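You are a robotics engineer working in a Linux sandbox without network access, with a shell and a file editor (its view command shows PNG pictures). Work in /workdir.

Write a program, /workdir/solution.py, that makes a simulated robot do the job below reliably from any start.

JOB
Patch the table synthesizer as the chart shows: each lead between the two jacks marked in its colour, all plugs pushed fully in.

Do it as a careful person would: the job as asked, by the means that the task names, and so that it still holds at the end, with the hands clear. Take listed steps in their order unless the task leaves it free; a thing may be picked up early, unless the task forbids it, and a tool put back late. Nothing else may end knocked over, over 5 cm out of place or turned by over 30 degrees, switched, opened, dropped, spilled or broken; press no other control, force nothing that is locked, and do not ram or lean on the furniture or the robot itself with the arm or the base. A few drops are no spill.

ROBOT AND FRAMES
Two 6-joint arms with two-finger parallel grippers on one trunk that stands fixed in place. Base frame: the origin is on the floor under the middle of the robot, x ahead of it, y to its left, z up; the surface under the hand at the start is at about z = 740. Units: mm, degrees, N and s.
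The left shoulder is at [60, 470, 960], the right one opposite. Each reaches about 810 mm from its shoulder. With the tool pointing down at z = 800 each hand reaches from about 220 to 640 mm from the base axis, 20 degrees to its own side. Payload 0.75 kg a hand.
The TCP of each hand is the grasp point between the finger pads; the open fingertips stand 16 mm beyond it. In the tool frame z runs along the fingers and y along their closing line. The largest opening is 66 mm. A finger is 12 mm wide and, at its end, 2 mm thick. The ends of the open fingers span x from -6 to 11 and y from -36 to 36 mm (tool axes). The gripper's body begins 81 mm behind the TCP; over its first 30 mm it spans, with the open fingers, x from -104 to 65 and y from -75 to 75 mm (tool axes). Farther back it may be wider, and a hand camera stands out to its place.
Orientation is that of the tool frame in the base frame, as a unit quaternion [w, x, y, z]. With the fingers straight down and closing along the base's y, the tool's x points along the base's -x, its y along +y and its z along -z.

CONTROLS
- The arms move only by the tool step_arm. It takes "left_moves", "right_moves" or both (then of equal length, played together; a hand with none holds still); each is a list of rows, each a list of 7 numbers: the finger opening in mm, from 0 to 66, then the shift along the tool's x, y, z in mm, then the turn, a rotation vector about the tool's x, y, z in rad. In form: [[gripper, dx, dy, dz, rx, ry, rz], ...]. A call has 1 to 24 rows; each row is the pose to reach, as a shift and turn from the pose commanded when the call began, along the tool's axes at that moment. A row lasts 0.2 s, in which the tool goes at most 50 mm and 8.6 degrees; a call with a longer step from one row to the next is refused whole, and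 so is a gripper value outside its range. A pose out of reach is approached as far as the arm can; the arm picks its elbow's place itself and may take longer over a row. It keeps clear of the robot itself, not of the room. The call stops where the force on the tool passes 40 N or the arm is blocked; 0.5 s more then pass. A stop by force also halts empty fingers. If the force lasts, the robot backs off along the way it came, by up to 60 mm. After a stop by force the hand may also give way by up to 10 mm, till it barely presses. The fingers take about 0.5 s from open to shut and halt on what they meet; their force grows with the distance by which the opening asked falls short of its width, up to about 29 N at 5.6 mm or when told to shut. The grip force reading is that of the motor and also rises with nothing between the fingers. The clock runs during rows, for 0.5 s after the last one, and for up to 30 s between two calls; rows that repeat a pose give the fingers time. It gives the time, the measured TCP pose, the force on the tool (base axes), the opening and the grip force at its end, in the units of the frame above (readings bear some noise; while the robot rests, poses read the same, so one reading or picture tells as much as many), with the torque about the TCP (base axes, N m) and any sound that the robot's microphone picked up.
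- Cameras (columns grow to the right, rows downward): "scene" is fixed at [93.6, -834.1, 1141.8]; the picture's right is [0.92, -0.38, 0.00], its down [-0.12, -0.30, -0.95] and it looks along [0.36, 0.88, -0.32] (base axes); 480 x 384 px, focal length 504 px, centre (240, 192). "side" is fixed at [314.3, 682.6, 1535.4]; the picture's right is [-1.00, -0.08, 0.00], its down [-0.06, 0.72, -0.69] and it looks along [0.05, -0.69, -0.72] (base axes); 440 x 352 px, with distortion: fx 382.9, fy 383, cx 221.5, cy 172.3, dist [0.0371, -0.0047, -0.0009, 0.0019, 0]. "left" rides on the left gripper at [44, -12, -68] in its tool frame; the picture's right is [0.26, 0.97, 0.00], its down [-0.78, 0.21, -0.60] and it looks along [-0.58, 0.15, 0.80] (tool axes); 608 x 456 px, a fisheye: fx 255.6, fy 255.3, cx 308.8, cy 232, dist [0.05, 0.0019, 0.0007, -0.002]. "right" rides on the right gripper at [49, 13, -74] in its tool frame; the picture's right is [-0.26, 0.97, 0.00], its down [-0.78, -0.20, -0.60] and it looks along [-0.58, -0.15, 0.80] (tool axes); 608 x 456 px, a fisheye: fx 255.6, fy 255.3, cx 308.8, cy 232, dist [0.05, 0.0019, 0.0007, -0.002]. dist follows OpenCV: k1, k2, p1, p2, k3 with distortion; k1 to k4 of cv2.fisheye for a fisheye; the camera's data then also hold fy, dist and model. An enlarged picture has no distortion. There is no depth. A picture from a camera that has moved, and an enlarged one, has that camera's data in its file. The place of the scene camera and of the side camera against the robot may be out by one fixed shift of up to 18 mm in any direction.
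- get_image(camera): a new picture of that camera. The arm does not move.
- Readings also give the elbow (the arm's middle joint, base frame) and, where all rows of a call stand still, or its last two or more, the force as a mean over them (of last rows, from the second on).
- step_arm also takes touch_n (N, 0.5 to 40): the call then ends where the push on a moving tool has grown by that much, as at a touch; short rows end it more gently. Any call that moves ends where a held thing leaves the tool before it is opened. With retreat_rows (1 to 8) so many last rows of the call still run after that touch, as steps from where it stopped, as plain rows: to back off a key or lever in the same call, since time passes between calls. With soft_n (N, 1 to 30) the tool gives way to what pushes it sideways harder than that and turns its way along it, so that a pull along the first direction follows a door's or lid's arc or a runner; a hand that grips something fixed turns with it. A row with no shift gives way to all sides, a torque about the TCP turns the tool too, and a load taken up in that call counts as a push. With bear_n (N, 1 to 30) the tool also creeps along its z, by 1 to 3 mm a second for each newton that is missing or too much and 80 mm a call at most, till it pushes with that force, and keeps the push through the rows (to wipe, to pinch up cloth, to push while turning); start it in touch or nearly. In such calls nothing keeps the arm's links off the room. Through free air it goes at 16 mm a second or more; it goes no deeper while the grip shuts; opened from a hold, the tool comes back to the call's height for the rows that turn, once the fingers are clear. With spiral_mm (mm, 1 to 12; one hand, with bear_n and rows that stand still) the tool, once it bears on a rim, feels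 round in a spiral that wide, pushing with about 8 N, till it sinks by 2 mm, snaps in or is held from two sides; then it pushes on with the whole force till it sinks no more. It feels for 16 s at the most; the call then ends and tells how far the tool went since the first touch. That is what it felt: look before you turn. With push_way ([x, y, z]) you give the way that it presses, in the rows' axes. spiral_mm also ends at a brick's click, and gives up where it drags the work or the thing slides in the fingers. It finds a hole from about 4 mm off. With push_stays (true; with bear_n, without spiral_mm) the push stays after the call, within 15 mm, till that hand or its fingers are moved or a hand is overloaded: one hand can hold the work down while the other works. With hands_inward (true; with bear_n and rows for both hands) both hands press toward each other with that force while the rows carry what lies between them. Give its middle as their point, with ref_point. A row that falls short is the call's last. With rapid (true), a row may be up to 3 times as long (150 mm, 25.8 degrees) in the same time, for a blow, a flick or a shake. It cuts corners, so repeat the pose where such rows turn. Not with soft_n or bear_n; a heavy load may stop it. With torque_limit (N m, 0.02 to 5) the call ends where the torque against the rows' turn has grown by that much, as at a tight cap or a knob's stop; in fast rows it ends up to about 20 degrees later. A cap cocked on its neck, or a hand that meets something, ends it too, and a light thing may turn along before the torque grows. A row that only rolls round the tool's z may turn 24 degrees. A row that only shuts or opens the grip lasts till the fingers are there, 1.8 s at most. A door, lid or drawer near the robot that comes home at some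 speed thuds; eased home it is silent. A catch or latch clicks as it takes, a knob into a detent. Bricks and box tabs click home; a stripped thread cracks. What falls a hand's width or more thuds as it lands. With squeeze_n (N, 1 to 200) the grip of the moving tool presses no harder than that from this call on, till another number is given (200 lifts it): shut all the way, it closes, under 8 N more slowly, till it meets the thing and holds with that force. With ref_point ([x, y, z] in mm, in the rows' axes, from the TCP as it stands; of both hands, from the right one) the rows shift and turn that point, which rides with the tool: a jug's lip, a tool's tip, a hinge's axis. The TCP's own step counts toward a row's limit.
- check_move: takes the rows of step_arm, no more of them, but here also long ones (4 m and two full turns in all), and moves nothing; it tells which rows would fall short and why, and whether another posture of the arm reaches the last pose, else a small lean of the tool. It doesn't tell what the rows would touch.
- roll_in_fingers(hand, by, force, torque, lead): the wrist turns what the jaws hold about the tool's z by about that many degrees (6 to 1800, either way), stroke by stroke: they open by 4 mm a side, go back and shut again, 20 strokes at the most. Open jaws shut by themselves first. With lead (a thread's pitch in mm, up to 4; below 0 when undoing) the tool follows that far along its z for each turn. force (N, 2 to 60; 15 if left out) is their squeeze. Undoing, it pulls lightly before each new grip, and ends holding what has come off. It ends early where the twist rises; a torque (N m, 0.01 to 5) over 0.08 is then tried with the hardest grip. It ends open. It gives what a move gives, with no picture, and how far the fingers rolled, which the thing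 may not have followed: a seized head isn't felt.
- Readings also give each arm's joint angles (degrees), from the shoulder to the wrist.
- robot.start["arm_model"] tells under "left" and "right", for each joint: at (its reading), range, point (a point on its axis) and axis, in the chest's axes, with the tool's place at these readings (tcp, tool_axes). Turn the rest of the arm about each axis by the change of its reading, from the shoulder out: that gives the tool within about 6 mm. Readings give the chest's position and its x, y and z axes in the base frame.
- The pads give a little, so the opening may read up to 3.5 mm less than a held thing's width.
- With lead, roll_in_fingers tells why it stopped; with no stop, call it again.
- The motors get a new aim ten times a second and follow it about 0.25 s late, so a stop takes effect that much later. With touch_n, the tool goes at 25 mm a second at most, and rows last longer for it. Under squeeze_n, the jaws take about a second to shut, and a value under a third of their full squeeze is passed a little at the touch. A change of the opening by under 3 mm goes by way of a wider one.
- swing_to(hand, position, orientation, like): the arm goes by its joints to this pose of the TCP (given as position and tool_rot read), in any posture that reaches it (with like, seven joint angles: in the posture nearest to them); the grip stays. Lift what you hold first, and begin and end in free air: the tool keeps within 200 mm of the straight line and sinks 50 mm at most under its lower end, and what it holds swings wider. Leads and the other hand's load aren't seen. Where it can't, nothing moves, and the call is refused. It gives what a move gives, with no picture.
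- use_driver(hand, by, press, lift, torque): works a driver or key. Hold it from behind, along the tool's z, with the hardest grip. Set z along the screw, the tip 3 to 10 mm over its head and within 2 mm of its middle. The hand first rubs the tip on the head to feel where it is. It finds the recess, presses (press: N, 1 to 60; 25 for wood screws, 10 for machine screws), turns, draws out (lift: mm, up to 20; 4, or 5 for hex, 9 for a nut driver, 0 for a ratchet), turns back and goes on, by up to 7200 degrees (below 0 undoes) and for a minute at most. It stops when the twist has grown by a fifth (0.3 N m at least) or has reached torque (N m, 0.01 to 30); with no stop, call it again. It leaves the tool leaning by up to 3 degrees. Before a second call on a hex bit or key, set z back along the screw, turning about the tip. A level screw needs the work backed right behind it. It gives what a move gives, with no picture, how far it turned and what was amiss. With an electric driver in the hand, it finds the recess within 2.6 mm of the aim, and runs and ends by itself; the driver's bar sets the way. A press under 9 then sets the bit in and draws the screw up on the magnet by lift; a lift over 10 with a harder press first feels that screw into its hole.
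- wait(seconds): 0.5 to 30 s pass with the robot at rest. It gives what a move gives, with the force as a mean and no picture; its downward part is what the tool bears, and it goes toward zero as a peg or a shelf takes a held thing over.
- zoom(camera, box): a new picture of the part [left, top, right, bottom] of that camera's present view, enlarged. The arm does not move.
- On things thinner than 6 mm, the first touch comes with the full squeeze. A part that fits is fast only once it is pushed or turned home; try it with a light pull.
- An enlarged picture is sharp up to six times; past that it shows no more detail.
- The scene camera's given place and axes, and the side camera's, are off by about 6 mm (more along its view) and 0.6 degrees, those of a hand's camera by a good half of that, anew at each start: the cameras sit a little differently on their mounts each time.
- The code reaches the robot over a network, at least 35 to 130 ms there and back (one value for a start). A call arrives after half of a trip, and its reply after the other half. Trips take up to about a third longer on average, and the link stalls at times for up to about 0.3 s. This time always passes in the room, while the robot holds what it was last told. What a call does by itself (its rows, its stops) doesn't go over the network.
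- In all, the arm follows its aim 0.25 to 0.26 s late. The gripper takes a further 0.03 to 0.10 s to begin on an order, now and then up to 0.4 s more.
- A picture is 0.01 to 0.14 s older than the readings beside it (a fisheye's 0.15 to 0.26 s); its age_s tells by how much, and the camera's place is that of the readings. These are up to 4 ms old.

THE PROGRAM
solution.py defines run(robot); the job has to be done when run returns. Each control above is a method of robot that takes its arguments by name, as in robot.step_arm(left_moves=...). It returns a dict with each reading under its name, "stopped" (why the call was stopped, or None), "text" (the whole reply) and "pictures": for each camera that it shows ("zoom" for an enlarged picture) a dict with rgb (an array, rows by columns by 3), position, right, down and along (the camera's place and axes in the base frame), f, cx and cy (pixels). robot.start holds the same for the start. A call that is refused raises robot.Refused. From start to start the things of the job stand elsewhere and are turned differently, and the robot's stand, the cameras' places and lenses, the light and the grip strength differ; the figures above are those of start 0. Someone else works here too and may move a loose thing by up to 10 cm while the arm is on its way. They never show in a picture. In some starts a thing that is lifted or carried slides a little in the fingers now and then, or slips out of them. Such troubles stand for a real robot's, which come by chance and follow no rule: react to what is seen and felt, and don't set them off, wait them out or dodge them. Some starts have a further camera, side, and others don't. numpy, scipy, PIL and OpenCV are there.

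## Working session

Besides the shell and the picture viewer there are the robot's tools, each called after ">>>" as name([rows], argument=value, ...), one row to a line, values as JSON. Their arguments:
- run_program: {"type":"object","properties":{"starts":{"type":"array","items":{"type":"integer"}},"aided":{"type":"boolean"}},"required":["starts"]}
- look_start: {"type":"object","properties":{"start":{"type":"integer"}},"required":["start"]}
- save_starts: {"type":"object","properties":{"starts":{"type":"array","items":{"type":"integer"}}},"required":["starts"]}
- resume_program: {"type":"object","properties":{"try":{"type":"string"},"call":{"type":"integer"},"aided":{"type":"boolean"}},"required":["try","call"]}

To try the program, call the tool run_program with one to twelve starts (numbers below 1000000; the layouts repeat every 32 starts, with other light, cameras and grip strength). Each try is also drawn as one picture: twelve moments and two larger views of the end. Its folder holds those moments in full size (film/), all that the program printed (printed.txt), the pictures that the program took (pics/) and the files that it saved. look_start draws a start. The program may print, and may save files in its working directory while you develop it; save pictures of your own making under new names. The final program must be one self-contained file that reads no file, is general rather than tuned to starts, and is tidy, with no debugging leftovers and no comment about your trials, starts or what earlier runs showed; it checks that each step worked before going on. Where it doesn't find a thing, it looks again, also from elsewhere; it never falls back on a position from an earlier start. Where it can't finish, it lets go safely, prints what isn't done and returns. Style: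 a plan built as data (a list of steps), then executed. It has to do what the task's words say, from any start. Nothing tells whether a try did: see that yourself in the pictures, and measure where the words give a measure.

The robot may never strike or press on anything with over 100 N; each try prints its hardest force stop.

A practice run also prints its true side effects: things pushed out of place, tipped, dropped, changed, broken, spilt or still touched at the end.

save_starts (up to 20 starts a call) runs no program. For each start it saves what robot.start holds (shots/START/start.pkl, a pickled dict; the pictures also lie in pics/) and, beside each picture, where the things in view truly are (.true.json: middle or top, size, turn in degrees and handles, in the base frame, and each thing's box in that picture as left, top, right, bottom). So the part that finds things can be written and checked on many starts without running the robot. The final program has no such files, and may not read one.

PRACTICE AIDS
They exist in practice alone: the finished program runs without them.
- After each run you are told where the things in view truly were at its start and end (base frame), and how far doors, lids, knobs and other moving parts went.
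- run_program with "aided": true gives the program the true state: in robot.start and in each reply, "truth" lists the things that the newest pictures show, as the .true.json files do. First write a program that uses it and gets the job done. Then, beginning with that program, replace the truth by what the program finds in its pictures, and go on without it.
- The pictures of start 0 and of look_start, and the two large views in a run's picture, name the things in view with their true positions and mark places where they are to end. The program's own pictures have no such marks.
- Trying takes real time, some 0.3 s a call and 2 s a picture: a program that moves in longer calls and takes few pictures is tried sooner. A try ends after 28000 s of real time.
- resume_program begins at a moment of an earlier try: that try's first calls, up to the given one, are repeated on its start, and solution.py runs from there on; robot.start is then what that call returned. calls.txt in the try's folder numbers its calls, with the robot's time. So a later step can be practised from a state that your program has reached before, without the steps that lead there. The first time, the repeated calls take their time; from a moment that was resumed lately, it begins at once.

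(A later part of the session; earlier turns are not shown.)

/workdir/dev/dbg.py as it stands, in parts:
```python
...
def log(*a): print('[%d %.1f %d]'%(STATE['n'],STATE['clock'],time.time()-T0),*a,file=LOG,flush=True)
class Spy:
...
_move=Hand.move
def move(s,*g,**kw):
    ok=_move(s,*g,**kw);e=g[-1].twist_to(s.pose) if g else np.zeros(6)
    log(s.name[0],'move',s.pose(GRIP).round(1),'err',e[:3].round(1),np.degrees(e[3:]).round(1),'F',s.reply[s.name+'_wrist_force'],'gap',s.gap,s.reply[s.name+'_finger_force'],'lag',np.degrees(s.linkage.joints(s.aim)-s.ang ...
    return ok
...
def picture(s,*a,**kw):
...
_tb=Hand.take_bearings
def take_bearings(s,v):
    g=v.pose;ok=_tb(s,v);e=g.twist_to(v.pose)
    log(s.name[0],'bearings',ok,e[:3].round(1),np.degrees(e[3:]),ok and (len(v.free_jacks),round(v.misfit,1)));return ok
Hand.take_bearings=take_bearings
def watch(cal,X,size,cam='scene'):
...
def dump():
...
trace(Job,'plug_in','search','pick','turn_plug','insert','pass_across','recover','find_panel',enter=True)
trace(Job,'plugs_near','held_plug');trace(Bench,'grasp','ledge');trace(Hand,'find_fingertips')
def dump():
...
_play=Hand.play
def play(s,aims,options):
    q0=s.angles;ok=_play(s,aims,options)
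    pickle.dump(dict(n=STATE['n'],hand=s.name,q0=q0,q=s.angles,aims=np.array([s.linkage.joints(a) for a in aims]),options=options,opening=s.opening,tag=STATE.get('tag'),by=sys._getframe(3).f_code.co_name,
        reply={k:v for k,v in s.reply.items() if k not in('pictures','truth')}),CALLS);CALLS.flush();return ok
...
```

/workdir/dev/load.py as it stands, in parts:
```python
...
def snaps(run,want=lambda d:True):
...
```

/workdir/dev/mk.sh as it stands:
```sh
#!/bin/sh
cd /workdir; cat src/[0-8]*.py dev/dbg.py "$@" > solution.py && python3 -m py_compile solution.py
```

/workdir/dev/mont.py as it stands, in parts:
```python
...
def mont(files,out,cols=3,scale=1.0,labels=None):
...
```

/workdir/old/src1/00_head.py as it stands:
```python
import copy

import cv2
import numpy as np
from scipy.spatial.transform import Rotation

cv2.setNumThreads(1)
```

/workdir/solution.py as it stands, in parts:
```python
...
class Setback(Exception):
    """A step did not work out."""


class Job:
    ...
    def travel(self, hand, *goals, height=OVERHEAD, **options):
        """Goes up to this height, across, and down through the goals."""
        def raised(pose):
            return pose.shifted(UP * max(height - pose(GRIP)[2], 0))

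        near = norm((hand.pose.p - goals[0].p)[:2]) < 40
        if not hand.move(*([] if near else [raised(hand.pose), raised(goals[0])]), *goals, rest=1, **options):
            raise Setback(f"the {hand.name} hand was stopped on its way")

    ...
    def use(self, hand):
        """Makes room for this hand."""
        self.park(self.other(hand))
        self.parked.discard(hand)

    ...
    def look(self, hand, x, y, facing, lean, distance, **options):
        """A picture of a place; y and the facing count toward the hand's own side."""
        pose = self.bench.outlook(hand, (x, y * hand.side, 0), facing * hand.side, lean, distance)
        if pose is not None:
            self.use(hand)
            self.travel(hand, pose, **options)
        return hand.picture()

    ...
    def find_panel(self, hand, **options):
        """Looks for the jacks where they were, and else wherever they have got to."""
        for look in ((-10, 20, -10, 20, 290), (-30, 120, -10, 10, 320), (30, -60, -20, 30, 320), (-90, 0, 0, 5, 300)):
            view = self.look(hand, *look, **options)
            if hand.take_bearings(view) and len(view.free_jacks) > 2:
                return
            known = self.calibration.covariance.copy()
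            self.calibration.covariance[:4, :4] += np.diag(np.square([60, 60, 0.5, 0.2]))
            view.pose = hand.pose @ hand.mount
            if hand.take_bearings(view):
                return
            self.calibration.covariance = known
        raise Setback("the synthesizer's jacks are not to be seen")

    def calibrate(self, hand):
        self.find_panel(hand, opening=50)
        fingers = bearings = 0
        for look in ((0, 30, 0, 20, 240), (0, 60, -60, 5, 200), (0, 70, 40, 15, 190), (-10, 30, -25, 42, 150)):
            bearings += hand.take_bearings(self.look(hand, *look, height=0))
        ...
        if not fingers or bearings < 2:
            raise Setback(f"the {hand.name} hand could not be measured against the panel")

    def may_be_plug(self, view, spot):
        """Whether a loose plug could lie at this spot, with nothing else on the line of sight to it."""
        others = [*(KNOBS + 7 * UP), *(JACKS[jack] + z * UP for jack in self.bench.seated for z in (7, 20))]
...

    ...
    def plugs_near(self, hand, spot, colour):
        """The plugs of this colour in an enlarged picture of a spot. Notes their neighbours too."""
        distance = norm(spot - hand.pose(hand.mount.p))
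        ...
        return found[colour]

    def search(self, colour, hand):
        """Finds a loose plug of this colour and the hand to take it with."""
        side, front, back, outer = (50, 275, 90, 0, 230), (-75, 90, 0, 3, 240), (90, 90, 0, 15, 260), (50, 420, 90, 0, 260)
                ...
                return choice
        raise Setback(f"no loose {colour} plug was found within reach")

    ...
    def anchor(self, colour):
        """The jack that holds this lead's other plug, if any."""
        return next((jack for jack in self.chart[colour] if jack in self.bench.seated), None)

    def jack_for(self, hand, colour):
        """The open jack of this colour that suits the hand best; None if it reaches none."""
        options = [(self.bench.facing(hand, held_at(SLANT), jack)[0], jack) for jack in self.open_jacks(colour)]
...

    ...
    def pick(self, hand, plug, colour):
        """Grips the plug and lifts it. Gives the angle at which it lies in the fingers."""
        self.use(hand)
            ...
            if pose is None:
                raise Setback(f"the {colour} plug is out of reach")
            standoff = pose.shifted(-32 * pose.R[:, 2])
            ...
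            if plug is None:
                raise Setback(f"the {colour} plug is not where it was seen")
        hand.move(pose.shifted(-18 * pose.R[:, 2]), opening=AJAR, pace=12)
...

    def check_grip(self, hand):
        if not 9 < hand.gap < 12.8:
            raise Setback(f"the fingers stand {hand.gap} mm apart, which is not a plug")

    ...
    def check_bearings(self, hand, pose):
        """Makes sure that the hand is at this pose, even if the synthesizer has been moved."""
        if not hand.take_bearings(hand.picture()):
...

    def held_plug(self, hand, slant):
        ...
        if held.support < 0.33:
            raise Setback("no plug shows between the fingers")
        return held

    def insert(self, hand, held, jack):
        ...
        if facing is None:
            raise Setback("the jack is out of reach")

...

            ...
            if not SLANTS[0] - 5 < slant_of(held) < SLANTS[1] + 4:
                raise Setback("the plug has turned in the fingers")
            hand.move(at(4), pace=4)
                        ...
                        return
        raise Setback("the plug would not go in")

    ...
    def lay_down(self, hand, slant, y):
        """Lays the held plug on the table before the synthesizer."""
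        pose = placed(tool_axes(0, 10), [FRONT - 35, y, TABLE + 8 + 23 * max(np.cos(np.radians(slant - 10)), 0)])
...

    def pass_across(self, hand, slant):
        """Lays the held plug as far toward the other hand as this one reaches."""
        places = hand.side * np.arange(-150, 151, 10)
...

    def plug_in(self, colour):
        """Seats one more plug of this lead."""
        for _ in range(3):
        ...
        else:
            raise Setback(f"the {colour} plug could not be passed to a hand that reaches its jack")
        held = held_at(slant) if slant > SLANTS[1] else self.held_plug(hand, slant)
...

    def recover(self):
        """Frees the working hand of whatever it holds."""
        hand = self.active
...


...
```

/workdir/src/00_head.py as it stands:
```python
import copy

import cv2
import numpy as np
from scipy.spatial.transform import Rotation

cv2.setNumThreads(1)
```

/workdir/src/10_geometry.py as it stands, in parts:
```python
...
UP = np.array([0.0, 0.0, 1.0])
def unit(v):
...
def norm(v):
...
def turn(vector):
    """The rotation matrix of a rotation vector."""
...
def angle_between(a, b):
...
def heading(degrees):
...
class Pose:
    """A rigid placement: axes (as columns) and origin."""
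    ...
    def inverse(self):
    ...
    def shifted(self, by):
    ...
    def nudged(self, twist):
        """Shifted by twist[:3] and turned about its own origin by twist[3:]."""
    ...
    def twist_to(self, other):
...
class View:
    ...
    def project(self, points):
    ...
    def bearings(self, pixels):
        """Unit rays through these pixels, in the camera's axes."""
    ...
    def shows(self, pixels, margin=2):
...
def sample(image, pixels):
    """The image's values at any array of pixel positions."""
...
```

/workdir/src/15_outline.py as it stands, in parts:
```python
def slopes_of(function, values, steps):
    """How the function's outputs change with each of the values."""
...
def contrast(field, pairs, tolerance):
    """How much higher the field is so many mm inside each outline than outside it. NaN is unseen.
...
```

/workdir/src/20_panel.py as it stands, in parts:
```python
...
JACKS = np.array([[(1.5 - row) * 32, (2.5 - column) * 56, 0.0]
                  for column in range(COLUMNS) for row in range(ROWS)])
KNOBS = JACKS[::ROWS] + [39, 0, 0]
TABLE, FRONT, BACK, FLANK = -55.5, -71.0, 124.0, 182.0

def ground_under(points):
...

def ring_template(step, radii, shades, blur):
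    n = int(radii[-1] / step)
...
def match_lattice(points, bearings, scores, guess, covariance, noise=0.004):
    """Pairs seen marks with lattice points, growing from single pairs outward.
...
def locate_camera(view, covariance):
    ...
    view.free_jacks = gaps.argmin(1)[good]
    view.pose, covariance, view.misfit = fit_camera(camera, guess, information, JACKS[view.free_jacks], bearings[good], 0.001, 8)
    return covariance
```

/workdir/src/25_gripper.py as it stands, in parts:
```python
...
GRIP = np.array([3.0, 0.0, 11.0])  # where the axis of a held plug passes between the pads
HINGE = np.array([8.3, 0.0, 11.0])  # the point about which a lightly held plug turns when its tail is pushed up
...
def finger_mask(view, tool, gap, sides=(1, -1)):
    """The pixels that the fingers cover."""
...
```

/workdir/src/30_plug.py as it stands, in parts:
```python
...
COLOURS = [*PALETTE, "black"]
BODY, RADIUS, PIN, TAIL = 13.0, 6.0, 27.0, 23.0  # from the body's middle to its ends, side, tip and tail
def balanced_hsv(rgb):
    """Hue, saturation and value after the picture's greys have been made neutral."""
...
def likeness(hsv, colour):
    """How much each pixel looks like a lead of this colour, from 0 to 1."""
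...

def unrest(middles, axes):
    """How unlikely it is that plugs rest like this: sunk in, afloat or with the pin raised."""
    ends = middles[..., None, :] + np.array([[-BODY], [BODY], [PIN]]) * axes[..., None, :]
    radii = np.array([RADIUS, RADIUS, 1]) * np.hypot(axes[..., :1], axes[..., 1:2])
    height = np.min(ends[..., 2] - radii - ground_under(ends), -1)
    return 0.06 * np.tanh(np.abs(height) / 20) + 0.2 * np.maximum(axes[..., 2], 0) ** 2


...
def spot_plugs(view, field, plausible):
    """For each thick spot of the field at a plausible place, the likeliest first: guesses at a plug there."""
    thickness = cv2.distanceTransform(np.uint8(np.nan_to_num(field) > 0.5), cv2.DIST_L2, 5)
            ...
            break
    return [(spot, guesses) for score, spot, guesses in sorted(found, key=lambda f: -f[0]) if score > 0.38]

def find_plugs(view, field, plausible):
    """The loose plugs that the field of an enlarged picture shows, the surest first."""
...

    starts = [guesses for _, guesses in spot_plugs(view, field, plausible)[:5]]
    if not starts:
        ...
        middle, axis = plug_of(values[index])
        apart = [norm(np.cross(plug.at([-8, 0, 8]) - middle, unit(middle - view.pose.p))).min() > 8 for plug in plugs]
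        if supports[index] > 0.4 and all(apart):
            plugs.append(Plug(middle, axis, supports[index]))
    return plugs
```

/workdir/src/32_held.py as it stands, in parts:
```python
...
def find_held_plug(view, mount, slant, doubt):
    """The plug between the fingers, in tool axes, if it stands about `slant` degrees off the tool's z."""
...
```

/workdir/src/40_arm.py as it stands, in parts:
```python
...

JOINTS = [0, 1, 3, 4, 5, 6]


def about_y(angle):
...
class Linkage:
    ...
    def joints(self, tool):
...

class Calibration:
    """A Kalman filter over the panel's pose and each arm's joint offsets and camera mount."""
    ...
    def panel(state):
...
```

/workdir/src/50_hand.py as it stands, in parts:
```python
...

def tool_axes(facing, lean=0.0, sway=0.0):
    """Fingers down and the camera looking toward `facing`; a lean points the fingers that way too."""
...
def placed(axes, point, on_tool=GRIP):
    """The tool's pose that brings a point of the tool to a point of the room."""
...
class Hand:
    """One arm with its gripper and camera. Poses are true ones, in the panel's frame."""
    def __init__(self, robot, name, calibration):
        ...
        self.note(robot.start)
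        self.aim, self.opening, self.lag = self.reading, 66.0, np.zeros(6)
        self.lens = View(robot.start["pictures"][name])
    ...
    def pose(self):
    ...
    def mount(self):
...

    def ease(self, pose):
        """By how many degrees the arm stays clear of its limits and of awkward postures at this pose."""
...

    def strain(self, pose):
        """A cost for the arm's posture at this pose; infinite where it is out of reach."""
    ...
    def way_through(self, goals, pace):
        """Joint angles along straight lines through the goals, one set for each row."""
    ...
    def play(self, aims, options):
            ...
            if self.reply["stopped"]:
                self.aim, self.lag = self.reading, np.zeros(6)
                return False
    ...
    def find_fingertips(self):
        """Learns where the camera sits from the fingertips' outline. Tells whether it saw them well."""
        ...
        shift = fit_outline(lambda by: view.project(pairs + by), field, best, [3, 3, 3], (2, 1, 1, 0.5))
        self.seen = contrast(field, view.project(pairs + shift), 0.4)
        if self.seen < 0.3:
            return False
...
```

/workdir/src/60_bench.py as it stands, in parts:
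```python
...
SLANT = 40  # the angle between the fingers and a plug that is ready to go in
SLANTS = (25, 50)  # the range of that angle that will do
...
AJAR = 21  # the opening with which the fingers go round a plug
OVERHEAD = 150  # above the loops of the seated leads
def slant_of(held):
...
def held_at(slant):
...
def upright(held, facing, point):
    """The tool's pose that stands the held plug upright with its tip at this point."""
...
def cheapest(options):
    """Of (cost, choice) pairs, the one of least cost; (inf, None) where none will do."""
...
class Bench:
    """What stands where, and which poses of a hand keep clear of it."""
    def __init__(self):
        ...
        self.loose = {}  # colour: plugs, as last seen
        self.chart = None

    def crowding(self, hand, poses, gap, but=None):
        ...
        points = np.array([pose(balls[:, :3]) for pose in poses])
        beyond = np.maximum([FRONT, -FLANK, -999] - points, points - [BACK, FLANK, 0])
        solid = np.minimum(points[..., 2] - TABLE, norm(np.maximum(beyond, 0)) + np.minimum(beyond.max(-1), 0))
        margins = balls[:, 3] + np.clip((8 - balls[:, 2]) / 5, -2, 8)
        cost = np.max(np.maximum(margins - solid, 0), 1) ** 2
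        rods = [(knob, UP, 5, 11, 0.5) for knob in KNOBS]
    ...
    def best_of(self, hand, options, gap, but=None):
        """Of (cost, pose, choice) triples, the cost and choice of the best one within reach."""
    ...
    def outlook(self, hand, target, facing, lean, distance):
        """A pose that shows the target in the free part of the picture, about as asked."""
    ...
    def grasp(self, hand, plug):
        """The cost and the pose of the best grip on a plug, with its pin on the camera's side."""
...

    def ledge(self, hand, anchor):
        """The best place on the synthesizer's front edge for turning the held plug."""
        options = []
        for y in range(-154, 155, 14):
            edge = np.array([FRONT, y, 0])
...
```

```bash
cd /workdir && cat > src/35_chart.py <<'E'
# ---------------------------------------------------------------- the chart
# It is an enlarged drawing of the panel and leans on a stand behind the synthesizer.

CHART_MARKS = 1.16 * np.r_[JACKS, KNOBS]
CHART_STAND = Pose(turn([0, -np.pi / 3, 0]), [315, 0, 51])
INKS = {"red": (0.9, 0.28, 0.27), "orange": (1.05, 0.62, 0.25), "yellow": (1.05, 0.95, 0.2), "green": (0.3, 0.72, 0.4),
        "blue": (0.22, 0.42, 0.95), "purple": (0.6, 0.35, 0.85), "pink": (1.05, 0.7, 0.92), "black": (0.2, 0.2, 0.22)}


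def find_discs(view, radius):
    """Pixels and roundness of all round marks of about this radius."""
    ink = cv2.GaussianBlur(view.rgb.min(2), (0, 0), 0.6)
    paper = cv2.dilate(ink, np.ones((int(3 * radius),) * 2))
    discs = []
    for level in (0.6, 0.75):
        for outline in cv2.findContours(np.uint8(ink < level * paper), cv2.RETR_LIST, cv2.CHAIN_APPROX_NONE)[0]:
            area = -cv2.contourArea(outline, True)
            if 0.45 < area / (np.pi * radius ** 2) < 1.7:
                middle, reach = cv2.minEnclosingCircle(outline)
                if area > 0.62 * np.pi * reach ** 2 and all(norm(np.subtract(middle, d[:2])) > radius for d in discs):
                    discs.append((*outline[:, 0].mean(0), area / (np.pi * reach ** 2)))
    return np.reshape(discs, (-1, 3))


def locate_chart(view):
    """The chart's pose, or None."""
    discs = find_discs(view, 7.3 * view.focal[0] / norm(CHART_STAND.p - view.pose.p))
    if len(discs) < 12:
        return None
    guess = CHART_STAND.inverse() @ view.pose
    spread = np.array([60, 60, 4, 0.01, 0.03, 0.25])
    slopes = spread * slopes_of(lambda twist: guess.twist_to(CHART_STAND.nudged(twist).inverse() @ view.pose),
                                np.zeros(6), spread * 1e-3)
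    camera, pairs, lead = match_lattice(CHART_MARKS, view.bearings(discs[:, :2]), discs[:, 2], guess,
                                        slopes @ slopes.T + np.diag(np.repeat([15, 0.02], 3) ** 2))
    return view.pose @ camera.inverse() if len(pairs) >= 12 and lead > 10 else None


def ink_misfits(view, chart):
    """For each jack, how unlike each colour its mark is, and last how unlike an empty ring. NaN is unseen."""
    def shades(radius):
        circle = np.array([radius * heading(a) for a in range(0, 360, 20)])
        return np.median(sample(view.rgb, view.project(chart(CHART_MARKS[:len(JACKS), None] + circle))), 1) / 255

    middle, paper = shades(3), np.maximum(shades(11), shades(13))
    rim = np.min([shades(radius).mean(1) for radius in (5, 6, 7)], 0)
    glare = np.where(paper.min(1, keepdims=True) > 0.96, np.linspace(1, 2.6, 12), np.linspace(0.9, 1.25, 12))
    expected = np.minimum(paper[:, None, None] * glare[:, None, :, None] * np.array(list(INKS.values()))[:, None], 1)
    ringed = np.clip(1 - rim / middle.mean(1), 0, 0.3)
    misfits = np.c_[norm(expected - middle[:, None, None]).min(2) / paper.mean(1, keepdims=True) + ringed[:, None], 0.6 - 2 * ringed]
    return np.where(view.shows(view.project(chart(CHART_MARKS[:len(JACKS)])), 10)[:, None], misfits, np.nan)


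def patches_from(misfits):
    """The two jacks of each colour that suit these misfits best; None unless the reading is clear."""
    kinds = np.minimum(np.arange(len(JACKS)) // 2, len(INKS))
    jacks, slots = linear_sum_assignment(misfits[:, kinds])
    if np.any(misfits[jacks, kinds[slots]] > np.minimum(misfits.min(1) + 0.05, 0.4)):
        return None
    return {colour: tuple(jacks[kinds[slots] == kind]) for kind, colour in enumerate(INKS)}


E
sed -i 's/^from scipy.spatial.transform import Rotation/from scipy.optimize import linear_sum_assignment\nfrom scipy.spatial.transform import Rotation/' src/00_head.py
cd dev; cat > t_chart2.py <<'E'
from load import *
CH={'red':(0,8),'yellow':(1,12),'pink':(3,5),'green':(6,9),'blue':(11,16),'purple':(7,17),'black':(19,20),'orange':(15,21)}
acc={c:[] for c in CH}
for r in sys.argv[1:]:
    for v in snaps(r,lambda d:d['tag']=='chart' and not d['fisheye'] or d['by']=='read_chart' and not d['fisheye']):
        t=time.time();c=locate_chart(v);n=len(find_discs(v, 7.3 * v.focal[0] / norm(CHART_STAND.p - v.pose.p)))
        if c is None: print(r,v.hand,n,None);continue
        m=ink_misfits(v,c);p=patches_from(np.nan_to_num(m,nan=1))
        true=np.full(24,8)
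        for k,col in enumerate(INKS): true[list(CH[col])]=k
        own=m[range(24),true];o=m.copy();o[range(24),true]=9
        print(r,v.hand,n,c.p,'%.2fs'%(time.time()-t),p==CH if p else p,'unseen',np.isnan(own).sum(),'worst %.2f margin %.2f'%(np.nanmax(own),np.nanmin(o.min(1)-own)),np.nanargmin(o.min(1)-own))
        sh=lambda radius:np.median(sample(v.rgb, v.project(c(CHART_MARKS[:24, None] + np.array([radius * heading(a) for a in range(0, 360, 20)])))), 1) / 255
        pa=np.maximum(sh(11),sh(13));ra=sh(3)/pa
        for col in CH: acc[col]+=[ra[j] for j in CH[col] if pa[j].max()<.97 and np.isfinite(own[j])]
for c in acc: print(c,np.median(acc[c],0),np.std(acc[c],0))
E
python3 t_chart2.py 012_start{14,2,29,31}
```

```text
012_start14 left 24 [352.09  29.86  51.15] 0.22s True unseen 0 worst 0.15 margin 0.17 19
012_start14 right 24 [352.27  29.75  52.58] 0.22s True unseen 0 worst 0.13 margin 0.16 1
012_start2 left 24 [358.66  -6.61  50.84] 0.24s True unseen 0 worst 0.08 margin 0.21 21
012_start2 right 23 [359.38  -6.93  52.07] 0.19s None unseen 0 worst 0.92 margin -0.63 0
012_start29 left 24 [315.43 -66.21  51.38] 0.19s True unseen 0 worst 0.11 margin 0.20 15
012_start29 right 19 None
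012_start31 left 18 None
012_start31 right 12 None
red [0.88 0.28 0.27] [0.04 0.21 0.22]
yellow [1.1  0.95 0.17] [0.05 0.03 0.01]
pink [1.13 0.7  0.93] [0.05 0.03 0.01]
green [0.27 0.72 0.38] [0.01 0.02 0.  ]
blue [0.25 0.43 0.91] [0.01 0.01 0.  ]
purple [0.56 0.34 0.82] [0.03 0.01 0.  ]
black [0.24 0.23 0.25] [0.01 0.01 0.01]
orange [1.15 0.61 0.21] [0.01 0.   0.01]
```

```bash
cd /workdir/dev; cat > t_chart3.py <<'E'
from load import *
ims=[]
_m=match_lattice
def match_lattice(*a,**k):
    global last
    r=_m(*a,**k);print(len(r[1]),r[2]);last=r;return r
import load;load.match_lattice=match_lattice
for r in sys.argv[1:]:
    for v in snaps(r,lambda d:d['tag']=='chart' and not d['fisheye']):
        im=np.ascontiguousarray(v.rgb[...,::-1]);rad=7.3 * v.focal[0] / norm(CHART_STAND.p - v.pose.p)
        for d in find_discs(v,rad): cv2.circle(im,(int(d[0]),int(d[1])),int(rad),(0,0,255),1)
        locate_chart(v);c=v.pose@last[0].inverse()
        for u in v.project(c(CHART_MARKS)): cv2.drawMarker(im,(int(u[0]),int(u[1])),(255,0,0),0,8)
        ims.append(im)
mont(ims,'/workdir/view/a.png',4,.7,['']*9)
E
python3 t_chart3.py 012_start{29,31}
```

```text
21 33.28037218463032
15 3.679855313299356
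12 0.3939885503343987
6 0.4600999393565033
```

View /workdir/view/a.png

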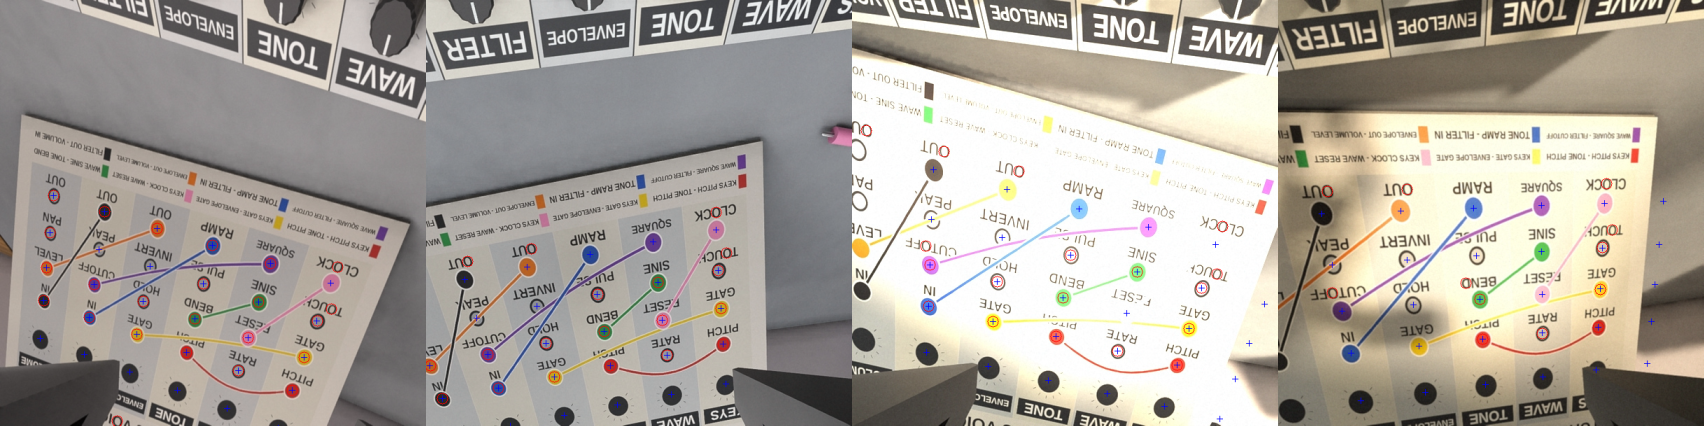

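```bash
cd /workdir && cp -r src old/src2 && python3 - <<'E'
import re
def sub(f,a,b,n=1):
    s=open(f).read();assert s.count(a)>=1,(f,a);open(f,'w').write(s.replace(a,b))
f='src/35_chart.py'
sub(f,'7.3 * view','8.7 * view');sub(f,'0.45 < area / (np.pi * radius ** 2) < 1.7','0.4 < area / (np.pi * radius ** 2) < 2')
sub(f,'''INKS = {"red": (0.9, 0.28, 0.27), "orange": (1.05, 0.62, 0.25), "yellow": (1.05, 0.95, 0.2), "green": (0.3, 0.72, 0.4),
        "blue": (0.22, 0.42, 0.95), "purple": (0.6, 0.35, 0.85), "pink": (1.05, 0.7, 0.92), "black": (0.2, 0.2, 0.22)}''',
'''# Each ink's red, green and blue as parts of the paper's.
INKS = {"red": (0.85, 0.27, 0.26), "orange": (1.1, 0.59, 0.2), "yellow": (1.06, 0.92, 0.16), "green": (0.26, 0.7, 0.37),
        "blue": (0.24, 0.42, 0.88), "purple": (0.54, 0.33, 0.8), "pink": (1.08, 0.68, 0.9), "black": (0.23, 0.22, 0.24)}''')
sub(f,'def ink_misfits(view, chart):','def ink_misfits(view, chart, hidden):')
sub(f,'''    return np.where(view.shows(view.project(chart(CHART_MARKS[:len(JACKS)])), 10)[:, None], misfits, np.nan)''',
'''    pixels = view.project(chart(CHART_MARKS[:len(JACKS)]))
    return np.where((view.shows(pixels, 10) & (sample(np.uint8(hidden), pixels) == 0))[:, None], misfits, np.nan)''')

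f='src/20_panel.py'
sub(f,'TABLE, FRONT, BACK, FLANK = -55.5, -71.0, 124.0, 182.0','''TABLE, FRONT, BACK, FLANK = -55.5, -71.0, 124.0, 180.0
# The case and its left cheek, each by two opposite corners; the right cheek mirrors the left.
CASE = np.array([[[FRONT, -FLANK, -999], [BACK, FLANK, 0]], [[FRONT - 3.5, FLANK - 12, -999], [BACK + 3.5, FLANK, 3]]])''')
sub(f,'''def ring_template(''','''def clearance(points):
    """How far each point lies outside the table and the synthesizer."""
    mirrored = np.where([False, True, False], np.abs(points), points)[..., None, :]
    beyond = np.maximum(CASE[:, 0] - mirrored, mirrored - CASE[:, 1])
    return np.minimum(points[..., 2] - TABLE, np.min(norm(np.maximum(beyond, 0)) + np.minimum(beyond.max(-1), 0), -1))


def ring_template(''')
sub(f,'view.pose, covariance, view.misfit = fit_camera','view.pose, covariance, _ = fit_camera')

f='src/40_arm.py'
sub(f,'''class Calibration:''','''    def lags(self, q):
        """The angles by which the joints rest behind their aims after turning backward, and forward."""
        tool = self.tool(q)
        outreach = norm((tool([0, 0, -0.6 * self.lengths[2]]) - self.shoulder)[:2]) - 330
        return np.radians([[-0.14, -0.93 - 0.0047 * outreach, -0.38, -0.13, -0.2, -0.1],
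                           [0.14, 0.81 - 0.0013 * outreach, 0.38, 0.13, 0.2, 0.1]])

    def give(self, q, force):
        """The angles by which the joints give when the fingers push with this force."""
        return SOFTNESS * (force @ slopes_of(lambda angles: self.tool(angles)(HINGE), q, np.full(6, 1e-4)))


class Calibration:''')
s=open(f).read().replace('\n\n\n    def lags','\n\n    def lags').replace('JOINTS = [0, 1, 3, 4, 5, 6]\n','JOINTS = [0, 1, 3, 4, 5, 6]\nSOFTNESS = np.radians([0.22, 0.22, 0.25, 0.4, 0.4, 0.4]) / 1000  # per N mm\n');open(f,'w').write(s)

f='src/50_hand.py'
s=open(f).read()
s=s[s.index('def tool_axes'):]
a,b=s.index('    def ease('),s.index('    def strain(');s=s[:a]+s[b:]
a,b=s.index('    def move('),s.index('    def play(')
s=s[:a]+'''    def move(self, *goals, opening=None, pace=42, rest=0, push=None, **options):
        """Goes through the goals, aiming each joint ahead by its lag. Tells whether it got there unhindered.

        Moves that may end in touch with something give the force with which to push on it.
        """
        self.opening = self.opening if opening is None else opening
        force = Calibration.panel(self.calibration.state).R @ (np.zeros(3) if push is None else push)
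        aims, last, trend = [self.aim], self.angles, np.full(6, 0.5)
        for angles in self.way_through(goals, pace):
            trend, last = np.clip(trend + (angles - last) / 0.003, 0, 1), angles
            backward, forward = self.linkage.lags(angles)
            aim = self.linkage.tool(angles + backward + trend * (forward - backward) + self.linkage.give(angles, force))
            previous, twist = aims[-1], aims[-1].twist_to(aim)
            count = int(max(norm(twist[:3]) / 49, norm(twist[3:]) / 0.148)) + 1
            aims += [previous.nudged(twist * (i + 1) / count) for i in range(count)]
        unhindered = self.play(aims[1:] + aims[-1:] * rest or aims, options)
        trusted = [1, trend[1] > 0.9, 1, 1, 1, 1]
        miss = self.linkage.tool(last).twist_to(self.linkage.tool(last + (self.angles - last) * trusted))
        if unhindered and goals and push is None and norm(miss[:3]) < 15:
            self.aim = self.aim.nudged(0.4 * miss)
        return unhindered

'''+s[b:]
s=s.replace('self.aim, self.opening, self.lag = self.reading, 66.0, np.zeros(6)','self.aim, self.opening = self.reading, 66.0')
s=s.replace('self.aim, self.lag = self.reading, np.zeros(6)','self.aim = self.reading')
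s=s.replace('''        self.seen = contrast(field, view.project(pairs + shift), 0.4)
        if self.seen < 0.3:''','''        if contrast(field, view.project(pairs + shift), 0.4) < 0.25:''')
s=s.replace('''    def take_bearings(''','''    def hidden(self, view):
        """The pixels of a picture just taken that show the fingers or the lens's rim."""
        mask = finger_mask(view, view.pose @ self.mount.inverse(), self.gap)
        return mask | ~view.shows(np.stack(np.indices(mask.shape)[::-1], -1))

    def take_bearings(''')
open(f,'w').write(s)

f='src/60_bench.py'
sub(f,'''        beyond = np.maximum([FRONT, -FLANK, -999] - points, points - [BACK, FLANK, 0])
        solid = np.minimum(points[..., 2] - TABLE, norm(np.maximum(beyond, 0)) + np.minimum(beyond.max(-1), 0))
''','')
sub(f,'margins - solid','margins - clearance(points)')
sub(f,'range(-154, 155, 14)','range(-126, 127, 14)')
f='dev/dbg.py'
sub(f,"'ease %d'%s.ease(s.pose)","'strain %.1f'%s.strain(s.pose)");sub(f,"ok and (len(v.free_jacks),round(v.misfit,1))","ok and len(v.free_jacks)")
sub(f,"'lag',np.degrees(s.linkage.joints(s.aim)-s.angles),","")
E
cd dev; sed -i 's/ink_misfits(v,c)/ink_misfits(v,c,finger_mask(v,v.tool,v.gap))/; s/7.3 \*/8.7 */' t_chart2.py; python3 t_chart2.py 012_start{14,2,29,31} | head -8; cat t_find.py
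```

```text
012_start14 left 26 [351.8   29.87  51.4 ] 0.27s True unseen 0 worst 0.14 margin 0.19 19
012_start14 right 26 [352.1   29.72  52.71] 0.27s True unseen 0 worst 0.14 margin 0.17 1
012_start2 left 26 [358.44  -6.56  51.03] 0.28s True unseen 0 worst 0.05 margin 0.28 15
012_start2 right 26 [358.97  -6.94  52.34] 0.27s None unseen 1 worst 0.13 margin 0.23 19
012_start29 left 27 [314.66 -65.91  51.97] 0.24s True unseen 0 worst 0.08 margin 0.28 15
012_start29 right 23 [314.97 -63.92  52.23] 0.23s None unseen 3 worst 0.10 margin 0.28 15
012_start31 left 24 [266.26 -38.83  51.41] 0.22s None unseen 1 worst 0.14 margin 0.10 15
012_start31 right 18 None
from load import *
COL=list(PALETTE)+['black']
def draw(im,v,p,c=(255,255,255),k=1):
    for q in coloured_outline(v,p.middle,p.axis)[:,0]: cv2.circle(im,tuple(int(x) for x in q*k+k/2),1,c,-1)
    a,b=v.project(p.at([13,27]))*k+k/2;cv2.line(im,tuple(map(int,a)),tuple(map(int,b)),(0,255,255),1)
    cv2.putText(im,'%.2f z%d d%d'%(p.support,p.middle[2],np.degrees(np.arcsin(-p.axis[2]))),tuple(map(int,b)),0,.35,(0,0,0),1)
if __name__=='__main__':
  ims=[]
  for r in sys.argv[1:]:
    for v in snaps(r)[6:8]:
        hsv=balanced_hsv(v.rgb);m=finger_mask(v,v.tool,v.gap);im=v.rgb[...,::-1].copy()
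        for c in COL if v.fisheye else ['blue']:
            t=time.time();f=likeness(hsv,c);f[m]=np.nan
            ps=find_plugs(v,f,lambda s:True)
            for p in ps: draw(im,v,p);print(r,v.n,c,p.middle,p.axis,'%.2f'%p.support,'%.2f'%(time.time()-t))
        ims.append(im)
  mont(ims,'/workdir/view/a.png',3,.85)
```

```bash
cd /workdir && python3 - <<'E'
def sub(f,a,b):
    s=open(f).read();assert s.count(a)>=1,(f,a);open(f,'w').write(s.replace(a,b))
f='src/30_plug.py'
sub(f,'''def unrest(middles, axes):
    """How unlikely it is that plugs rest like this: sunk in, afloat or with the pin raised."""
    ends = middles[..., None, :] + np.array([[-BODY], [BODY], [PIN]]) * axes[..., None, :]
    radii = np.array([RADIUS, RADIUS, 1]) * np.hypot(axes[..., :1], axes[..., 1:2])
    height = np.min(ends[..., 2] - radii - ground_under(ends), -1)
    return 0.06 * np.tanh(np.abs(height) / 20) + 0.2 * np.maximum(axes[..., 2], 0) ** 2
''','''def height_of(middles, axes):
    """How far the lowest points of plugs lie above the table or the panel."""
    ends = middles[..., None, :] + np.array([[-BODY], [BODY], [PIN]]) * axes[..., None, :]
    radii = np.array([RADIUS, RADIUS, 1]) * np.hypot(axes[..., :1], axes[..., 1:2])
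    return np.min(ends[..., 2] - radii - ground_under(ends), -1)


def unrest(middles, axes):
    """How unlikely it is that plugs rest like this: sunk in, afloat or with the pin raised."""
    return 0.06 * np.tanh(np.abs(height_of(middles, axes)) / 20) + 0.2 * np.maximum(axes[..., 2], 0) ** 2
''')
sub(f,'''        apart = [norm(np.cross(plug.at([-8, 0, 8]) - middle, unit(middle - view.pose.p))).min() > 8 for plug in plugs]
        if supports[index] > 0.4 and all(apart):
''','''        sight, height = middle - view.pose.p, height_of(middle, axis)
        if abs(height) < 0.06 * -sight[2]:  # the outline tells the distance no better than this
            middle = middle - sight * height / sight[2]
        apart = [norm(np.cross(plug.at([-8, 0, 8]) - middle, unit(sight))).min() > 8 for plug in plugs]
        if supports[index] > 0.4 and all(apart):
''')
f='src/60_bench.py'
s=open(f).read();s=s[:s.index('    def ledge(')]+'''    def ledge(self, hand, jack, anchor):
        """The best place on the synthesizer's edge for turning the held plug, and the facing there."""
        places = [([FRONT, y, 0], 0) for y in range(-126, 127, 14)]
        places += [([x, FLANK * hand.side, CASE[1, 1, 2]], -90 * hand.side) for x in range(-48, 113, 16)]
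        options = []
        for edge, facing in places:
            cost = (norm(hand.pose.p - edge) + 2 * norm(JACKS[jack] - edge)) / 50
            cost += sum(6 * (norm(JACKS[other] - edge) < 34) for other in self.seated)
            if anchor is not None:
                cost += max(norm(JACKS[anchor] - edge) - 180, 0) / 5
            elif facing:
                cost += max(abs(JACKS[jack, 1] - edge[1]) - 100, 0) / 5
            pose = placed(tool_axes(facing, 20), edge - 14 * heading(facing) - 25 * UP)
            options.append((cost, pose, (np.array(edge), facing)))
        return self.best_of(hand, options, 12)[1]


''';open(f,'w').write(s)
sub(f,'''        self.chart = None
''','')
E
cat > src/70_job.py <<'E'
# ---------------------------------------------------------------- the job

# Looks over the table: the x and y looked at, facing, lean and distance; y and facing count toward the hand's side.
BESIDE = (50, 275, 90, 0, 230)
LOOKS = [BESIDE, (20, 195, -90, 20, 230), (-85, 90, 0, 20, 230), (50, 70, 0, 12, 270), (-100, 200, -40, 5, 230),
         (170, 170, -30, 10, 260), (50, 420, 90, 0, 260)]


class Setback(Exception):
    """A step did not work out."""


class Job:
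    def __init__(self, robot):
        self.calibration, self.bench = Calibration(), Bench()
        self.calibration.state[:3] = 450, 0, 740 - TABLE
        self.hands = [Hand(robot, name, self.calibration) for name in ("left", "right")]
        self.active, self.parked = self.hands[0], set()
        self.chart, self.patches = CHART_STAND, {}
        self.whereabouts = {}  # colour: about where a loose plug is to be expected

    # ------------------------------------------------------------ getting about

    def travel(self, hand, *goals, height=OVERHEAD, **options):
        """Goes up to this height, across, and down through the goals."""
        def raised(pose):
            return pose.shifted(UP * max(height - pose(GRIP)[2], 0))

        near = norm((hand.pose.p - goals[0].p)[:2]) < 40
        if not hand.move(*([] if near else [raised(hand.pose), raised(goals[0])]), *goals, rest=1, **options):
            raise Setback(f"the {hand.name} hand was stopped on its way")

    def park(self, hand):
        if hand not in self.parked:
            aside = Pose(tool_axes(10 * hand.side), [340, 450 * hand.side, 990])
            self.travel(hand, Calibration.panel(self.calibration.state).inverse() @ aside)
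            self.parked.add(hand)

    def use(self, hand):
        """Makes room for this hand."""
        self.park(self.other(hand))
        self.parked.discard(hand)
        self.active = hand

    def other(self, hand):
        return self.hands[hand is self.hands[0]]

    def look(self, hand, x, y, facing, lean, distance, z=0, **options):
        """A picture of a place; y and the facing count toward the hand's own side."""
        pose = self.bench.outlook(hand, (x, y * hand.side, z), facing * hand.side, lean, distance)
        if pose is not None:
            self.use(hand)
            self.travel(hand, pose, **options)
        return hand.picture()

    # ------------------------------------------------------------ finding things

    def find_panel(self, hand, **options):
        """Looks for the jacks where they were, and else wherever they have got to."""
        for look in ((-10, 20, -10, 20, 290), (-30, 120, -10, 10, 320), (30, -60, -20, 30, 320), (-90, 0, 0, 5, 300)):
            view = self.look(hand, *look, **options)
            if hand.take_bearings(view) and len(view.free_jacks) > 2:
                return
            known = self.calibration.covariance.copy()
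            self.calibration.covariance[:4, :4] += np.diag(np.square([60, 60, 0.5, 0.2]))
            view.pose = hand.pose @ hand.mount
            if hand.take_bearings(view):
                return
            self.calibration.covariance = known
        raise Setback("the synthesizer's jacks are not to be seen")

    def calibrate(self, hand):
        self.find_panel(hand, opening=50)
        fingers = bearings = 0
        for look in ((0, 30, 0, 20, 240), (0, 60, -60, 5, 200), (-10, 30, -25, 42, 150), (0, 70, 40, 15, 190)):
            bearings += hand.take_bearings(self.look(hand, *look, height=0))
            fingers = fingers or hand.find_fingertips()
        if not fingers or bearings < 2:
            raise Setback(f"the {hand.name} hand could not be measured against the panel")

    def survey(self, hand):
        """Notes which leads lie on this hand's side."""
        view = self.look(hand, *BESIDE, opening=66, height=0)
        for colour, field in self.fields(hand, view, COLOURS).items():
            for score, spot, _ in spot_plugs(view, field, lambda point: self.may_be_plug(view, point))[:1]:
                if score > self.sureness.get(colour, 0):
                    self.sureness[colour], self.whereabouts[colour] = score, spot

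    def read_chart(self):
        readings = []
        for y, distance in ((0, 420), (80, 340), (-60, 480)):
            for hand in (self.active, self.other(self.active)):
                self.look(hand, self.chart.p[0], y, -10, 60, distance, self.chart.p[2] + 10, opening=66)
                view = hand.picture(self.chart.p, np.array([300, 200]))
                chart = locate_chart(view)
                if chart is not None:
                    self.chart = chart
                    readings.append(ink_misfits(view, chart, hand.hidden(view)))
                    self.patches = patches_from(np.ma.masked_invalid(readings).mean(0).filled(1))
                if self.patches:
                    return
        raise Setback("the chart could not be read")

    def may_be_plug(self, view, spot):
        """Whether a loose plug could lie at this spot, with nothing else on the line of sight to it."""
        others = [*(KNOBS + 7 * UP), *self.chart(CHART_MARKS), *(JACKS[jack] + z * UP for jack in self.bench.seated for z in (7, 20))]
        return (-230 < spot[0] < 320 and abs(spot[1]) < 520
                and norm(np.cross(others - spot, unit(spot - view.pose.p))).min() > 8)

    def fields(self, hand, view, colours):
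        hsv, hidden = balanced_hsv(view.rgb), hand.hidden(view)
        return {colour: np.where(hidden, np.float32("nan"), likeness(hsv, colour)) for colour in colours}

    def plugs_near(self, hand, spot, colour):
        """The plugs of this colour in an enlarged picture of a spot. Notes their neighbours too."""
        distance = norm(spot - hand.pose(hand.mount.p))
        view = hand.picture(spot, int(np.clip(80 * hand.lens.focal[0] / distance, 70, 200)))
        found = {name: find_plugs(view, field, lambda point: self.may_be_plug(view, point))
                 for name, field in self.fields(hand, view, COLOURS).items()}
        self.bench.loose = {name: [plug for plug in plugs if plug.support > 0.55] for name, plugs in found.items()}
        return found[colour]

    def search(self, colour):
        """Finds a loose plug of this colour and the hand to take it with."""
        expected = self.whereabouts.get(colour, np.zeros(3))[:2]
        looks = sorted(((hand, look) for hand in self.hands for look in LOOKS),
                       key=lambda pair: norm(expected * [1, pair[0].side] - pair[1][:2]))
        options = []
        for count, (hand, look) in enumerate(looks):
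            view = self.look(hand, *look, opening=66)
            if look[1] < FLANK:
                hand.take_bearings(view)
            spots = spot_plugs(view, self.fields(hand, view, [colour])[colour], lambda spot: self.may_be_plug(view, spot))
            seen = []
            for _, spot, _ in spots[:4]:
                if any(norm(np.cross(spot - plug.middle, unit(spot - view.pose.p))) < 15 for plug in seen):
                    continue
                for plug in self.plugs_near(hand, spot, colour):
                    if plug.support > 0.55:
                        seen.append(plug)
                        options += [(self.bench.grasp(taker, plug)[0] + 150 * (1 - plug.support) ** 2
                                     + 10 * (self.jack_for(taker, colour) is None) + (taker is not hand), (taker, plug))
                                    for taker in self.hands]
                if sum(plug.support > 0.7 for plug in seen) >= len(self.open_jacks(colour)):
                    break
            cost, choice = cheapest(options)
            if cost < 22 * 1.4 ** count:
                self.whereabouts[colour] = choice[1].middle
                return choice
        raise Setback(f"no loose {colour} plug was found within reach")

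    def open_jacks(self, colour):
        return [jack for jack in self.patches[colour] if jack not in self.bench.seated]

    def anchor(self, colour):
        """The jack that holds this lead's other plug, if any."""
        return next((jack for jack in self.patches[colour] if jack in self.bench.seated), None)

    def jack_for(self, hand, colour):
        """The open jack of this colour that suits the hand best; None if it reaches none."""
        options = [(self.bench.facing(hand, held_at(SLANT), jack)[0], jack) for jack in self.open_jacks(colour)]
        rival = min(self.bench.facing(self.other(hand), held_at(SLANT), jack)[0] for _, jack in options)
        return cheapest((cost - hand.side * JACKS[jack, 1] / 10, jack) for cost, jack in options if cost < rival + 25)[1]

    # ------------------------------------------------------------ handling plugs

    def pick(self, hand, plug, colour):
        """Grips the plug and lifts it. Gives the angle at which it lies in the fingers."""
        self.use(hand)
        for _ in range(4):
            pose = self.bench.grasp(hand, plug)[1]
            if pose is None:
                raise Setback(f"the {colour} plug is out of reach")
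            standoff = pose.shifted(-32 * pose.R[:, 2])
            off = hand.pose.twist_to(standoff)
            if norm(off[:3]) < 12 and norm(off[3:]) < 0.35:
                break
            self.travel(hand, standoff.shifted(25 * UP), standoff, opening=32)
            plug = cheapest((norm(near.middle - plug.middle) - 40 * near.support, near)
                            for near in self.plugs_near(hand, plug.middle, colour))[1]
            if plug is None:
                raise Setback(f"the {colour} plug is not where it was seen")
        hand.move(pose.shifted(-18 * pose.R[:, 2]), opening=AJAR, pace=12)
        hand.move(pose, pace=8, push=0 * UP)
        hand.move(opening=0)
        self.bench.loose[colour] = [near for near in self.bench.loose[colour] if near is not plug]
        hand.move(hand.pose.shifted(25 * UP - 10 * pose.R[:, 2]), pace=20)
        self.check_grip(hand)
        return angle_between(pose.R[:, 2], plug.axis)

    def check_grip(self, hand):
        if not 9 < hand.gap < 12.8:
            raise Setback(f"the fingers stand {hand.gap} mm apart, which is not a plug")

    def carry(self, hand, pose, tied):
        """Takes the held plug to a pose beside the synthesizer; a lead that is not tied trails round the corner."""
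        here, side = hand.pose, np.sign(hand.pose.p[1])
        way = [pose]
        if not tied and here.p[0] > FRONT > pose.p[0] and abs(here.p[1]) > FLANK:
            way.insert(0, placed(tool_axes(35 * side, 5), [FRONT - 40, side * (FLANK + 45), 35]))
        over_panel = ground_under(np.linspace(here.p, way[0].p, 12)).max() == 0
        self.travel(hand, *way, height=CARRYING if over_panel else 30, pace=30)

    def turn_plug(self, hand, jack, anchor):
        """Loosens the grip and wipes the plug's tail over the synthesizer's edge, so that its pin swings down."""
        ledge = self.bench.ledge(hand, jack, anchor)
        if ledge is None:
            raise Setback("the synthesizer's edge is out of reach")
        edge, facing = ledge

        def at(x, z):
            return placed(tool_axes(facing, 20), edge + x * heading(facing) + z * UP)

        self.carry(hand, at(-13, 35), anchor is not None)
        self.check_bearings(hand, at(-13, 35))
        self.check_grip(hand)
        hand.move(at(-12, 12), squeeze_n=4, rest=1)
        hand.move(at(-11, -3), at(-9, -12), at(-7, -21), at(-4.5, -22), pace=6, push=0 * UP)
        hand.move(at(-16, -20), squeeze_n=200, pace=6)
        hand.move(at(-20, 50))

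    def check_bearings(self, hand, pose):
        """Makes sure that the hand is at this pose, even if the synthesizer has been moved."""
        if not hand.take_bearings(hand.picture()):
            self.find_panel(hand)
            self.travel(hand, pose)

    def held_plug(self, hand, slant):
        self.check_grip(hand)
        view = hand.picture(hand.pose(HINGE), 170)
        held = find_held_plug(view, hand.mount, slant, 10)
        if held.support < 0.45:
            held = max(held, find_held_plug(view, hand.mount, 70, 25), key=lambda plug: plug.support)
        if held.support < 0.33:
            raise Setback("no plug shows between the fingers")
        return held

    def push_in(self, hand, held, facing, mouth):
        """Sets the pin on the jack's mouth, eases it in and pushes it home. Tells whether it went home."""
        def press(height, force):
            hand.move(upright(held, facing, mouth + height * UP), pace=3, push=force)
            return hand.pose(held.at(PIN)) - mouth

        press(3, None)
        tip = np.zeros(3)
        for force in (2, 3, 4, 5, 7):
            tip = press(min(tip[2], 0) - 1, np.r_[-np.clip(1.5 * tip[:2], -2.5, 2.5), -force])
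            if tip[2] < -2.5:
                break
        else:
            return False
        for force in (10, 16, 22):
            press(BODY - PIN, -force * UP)
            if "snap" in hand.reply["text"]:
                return True
        return False

    def insert(self, hand, held, jack):
        """Seats the held plug in this jack."""
        facing = self.bench.facing(hand, held, jack)[1]
        if facing is None:
            raise Setback("the jack is out of reach")
        above = upright(held, facing, JACKS[jack] + 45 * UP)
        self.travel(hand, above, height=CARRYING, pace=30)
        self.check_bearings(hand, above)
        for offset in [0, 0] + [heading(angle) for angle in (0, 120, 240)]:
            hand.move(upright(held, facing, JACKS[jack] + 8 * UP), pace=15, rest=1)
            hand.take_bearings(hand.picture())
            held = self.held_plug(hand, slant_of(held))
            if not SLANTS[0] - 5 < slant_of(held) < SLANTS[1] + 4:
                raise Setback("the plug has turned in the fingers")
            if self.push_in(hand, held, facing, JACKS[jack] + offset):
                return
            hand.move(hand.pose.shifted(22 * UP), pace=15, push=0 * UP)
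        raise Setback("the plug would not go in")

    def let_go(self, hand):
        hand.move(hand.pose, push=0 * UP)
        hand.move(opening=AJAR)
        back = hand.pose.shifted(-70 * hand.pose.R[:, 2])
        hand.move(back, back.shifted(30 * UP), pace=25)

    def lay_down(self, hand, slant, y, tied):
        """Lays the held plug on the table before the synthesizer."""
        pose = placed(tool_axes(0, 10), [FRONT - 35, y, TABLE + 8 + 23 * max(np.cos(np.radians(slant - 10)), 0)])
        self.carry(hand, pose.shifted(70 * UP), tied)
        hand.move(pose, pace=15, push=0 * UP)
        self.let_go(hand)
        return pose.p

    def pass_across(self, hand, slant, tied):
        """Lays the held plug as far toward the other hand as this one reaches."""
        middle = Calibration.panel(self.calibration.state).inverse()([350, -15 * hand.side, 0])[1]
        y = cheapest((hand.strain(placed(tool_axes(0, 10), [FRONT - 35, y, TABLE])) + abs(y - middle) / 10, y)
                     for y in range(-150, 151, 10))[1]
        return self.lay_down(hand, slant, y, tied)

    def plug_in(self, colour):
        """Seats one more plug of this lead."""
        anchor = self.anchor(colour)
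        for _ in range(3):
            hand, plug = self.search(colour)
            slant = self.pick(hand, plug, colour)
            jack = self.jack_for(hand, colour)
            if jack is not None:
                break
            self.whereabouts[colour] = self.pass_across(hand, slant, anchor is not None)
        else:
            raise Setback(f"the {colour} plug could not be passed to a hand that reaches its jack")
        held = held_at(slant) if slant > SLANTS[1] else self.held_plug(hand, slant)
        for _ in range(2):
            if slant_of(held) > SLANTS[1]:
                self.turn_plug(hand, jack, anchor)
                held = self.held_plug(hand, SLANT)
        trail = self.whereabouts[colour] - JACKS[jack]
        self.whereabouts[colour] = JACKS[jack] + trail * min(1, 200 / norm(trail))
        self.insert(hand, held, jack)
        self.bench.seated[jack] = colour
        self.let_go(hand)

    def recover(self):
        """Frees the working hand of whatever it holds."""
        hand = self.active
        if 9 < hand.gap < AJAR - 2 and hand.pose(GRIP)[2] > 0:
            hand.move(hand.pose.shifted(60 * UP), squeeze_n=200)
            self.lay_down(hand, 50, np.clip(hand.pose.p[1] + 40 * hand.side, -150, 150), True)
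        else:
            hand.move(hand.pose.shifted(-20 * UP), squeeze_n=200, push=0 * UP)
            self.let_go(hand)


E
sed -i 's/^OVERHEAD = 150 .*/&\nCARRYING = 120  # the height at which a plug is carried over the panel/' src/60_bench.py
sed -i 's/return \[(spot, guesses) for score, spot, guesses in sorted(found, key=lambda f: -f\[0\]) if score > 0.38\]/return sorted((find for find in found if find[0] > 0.38), key=lambda find: -find[0])/; s/starts = \[guesses for _, guesses in/starts = [guesses for _, _, guesses in/; s/For each thick spot of the field at a plausible place, the likeliest first: guesses at a plug there./The thick spots of the field at plausible places, the likeliest first: score, place and guesses at a plug./' src/30_plug.py
sed -i 's/^        self.whereabouts = {}  .*/&\n        self.sureness = {}/' src/70_job.py
sed -i "s/^trace(Job,'plugs_near','held_plug')/trace(Job,'plugs_near','held_plug','push_in')/" dev/dbg.py
cat > dev/f2.py <<'E'
ORDER=['red','yellow','pink','green','blue','purple','black','orange']
def experiment(robot):
    job=Job(robot);L,R=job.hands
    for h in (L,R): job.calibrate(h);job.survey(h)
    log(job.whereabouts,job.sureness)
    job.read_chart();log(job.patches)
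    for c in ORDER:
        STATE['tag']=c;fails=0
        while job.open_jacks(c) and fails<2 and STATE['clock']<LIMIT:
            try: job.plug_in(c)
            except Setback as e: log('SETBACK',e);print(STATE['n'],c,e);fails+=1;watch(job.calibration,[0,0,0],520);job.recover()
            watch(job.calibration,[0,0,0],520);dump()
    print(sorted(map(int,job.bench.seated)))
    for h in (L,R): job.park(h)
def run(robot):
    try: experiment(Spy(robot))
    except Exception: log(traceback.format_exc());print('EXC')
    dump()
LIMIT=330
E
sh dev/mk.sh dev/f2.py
```

```text
(no output)
```

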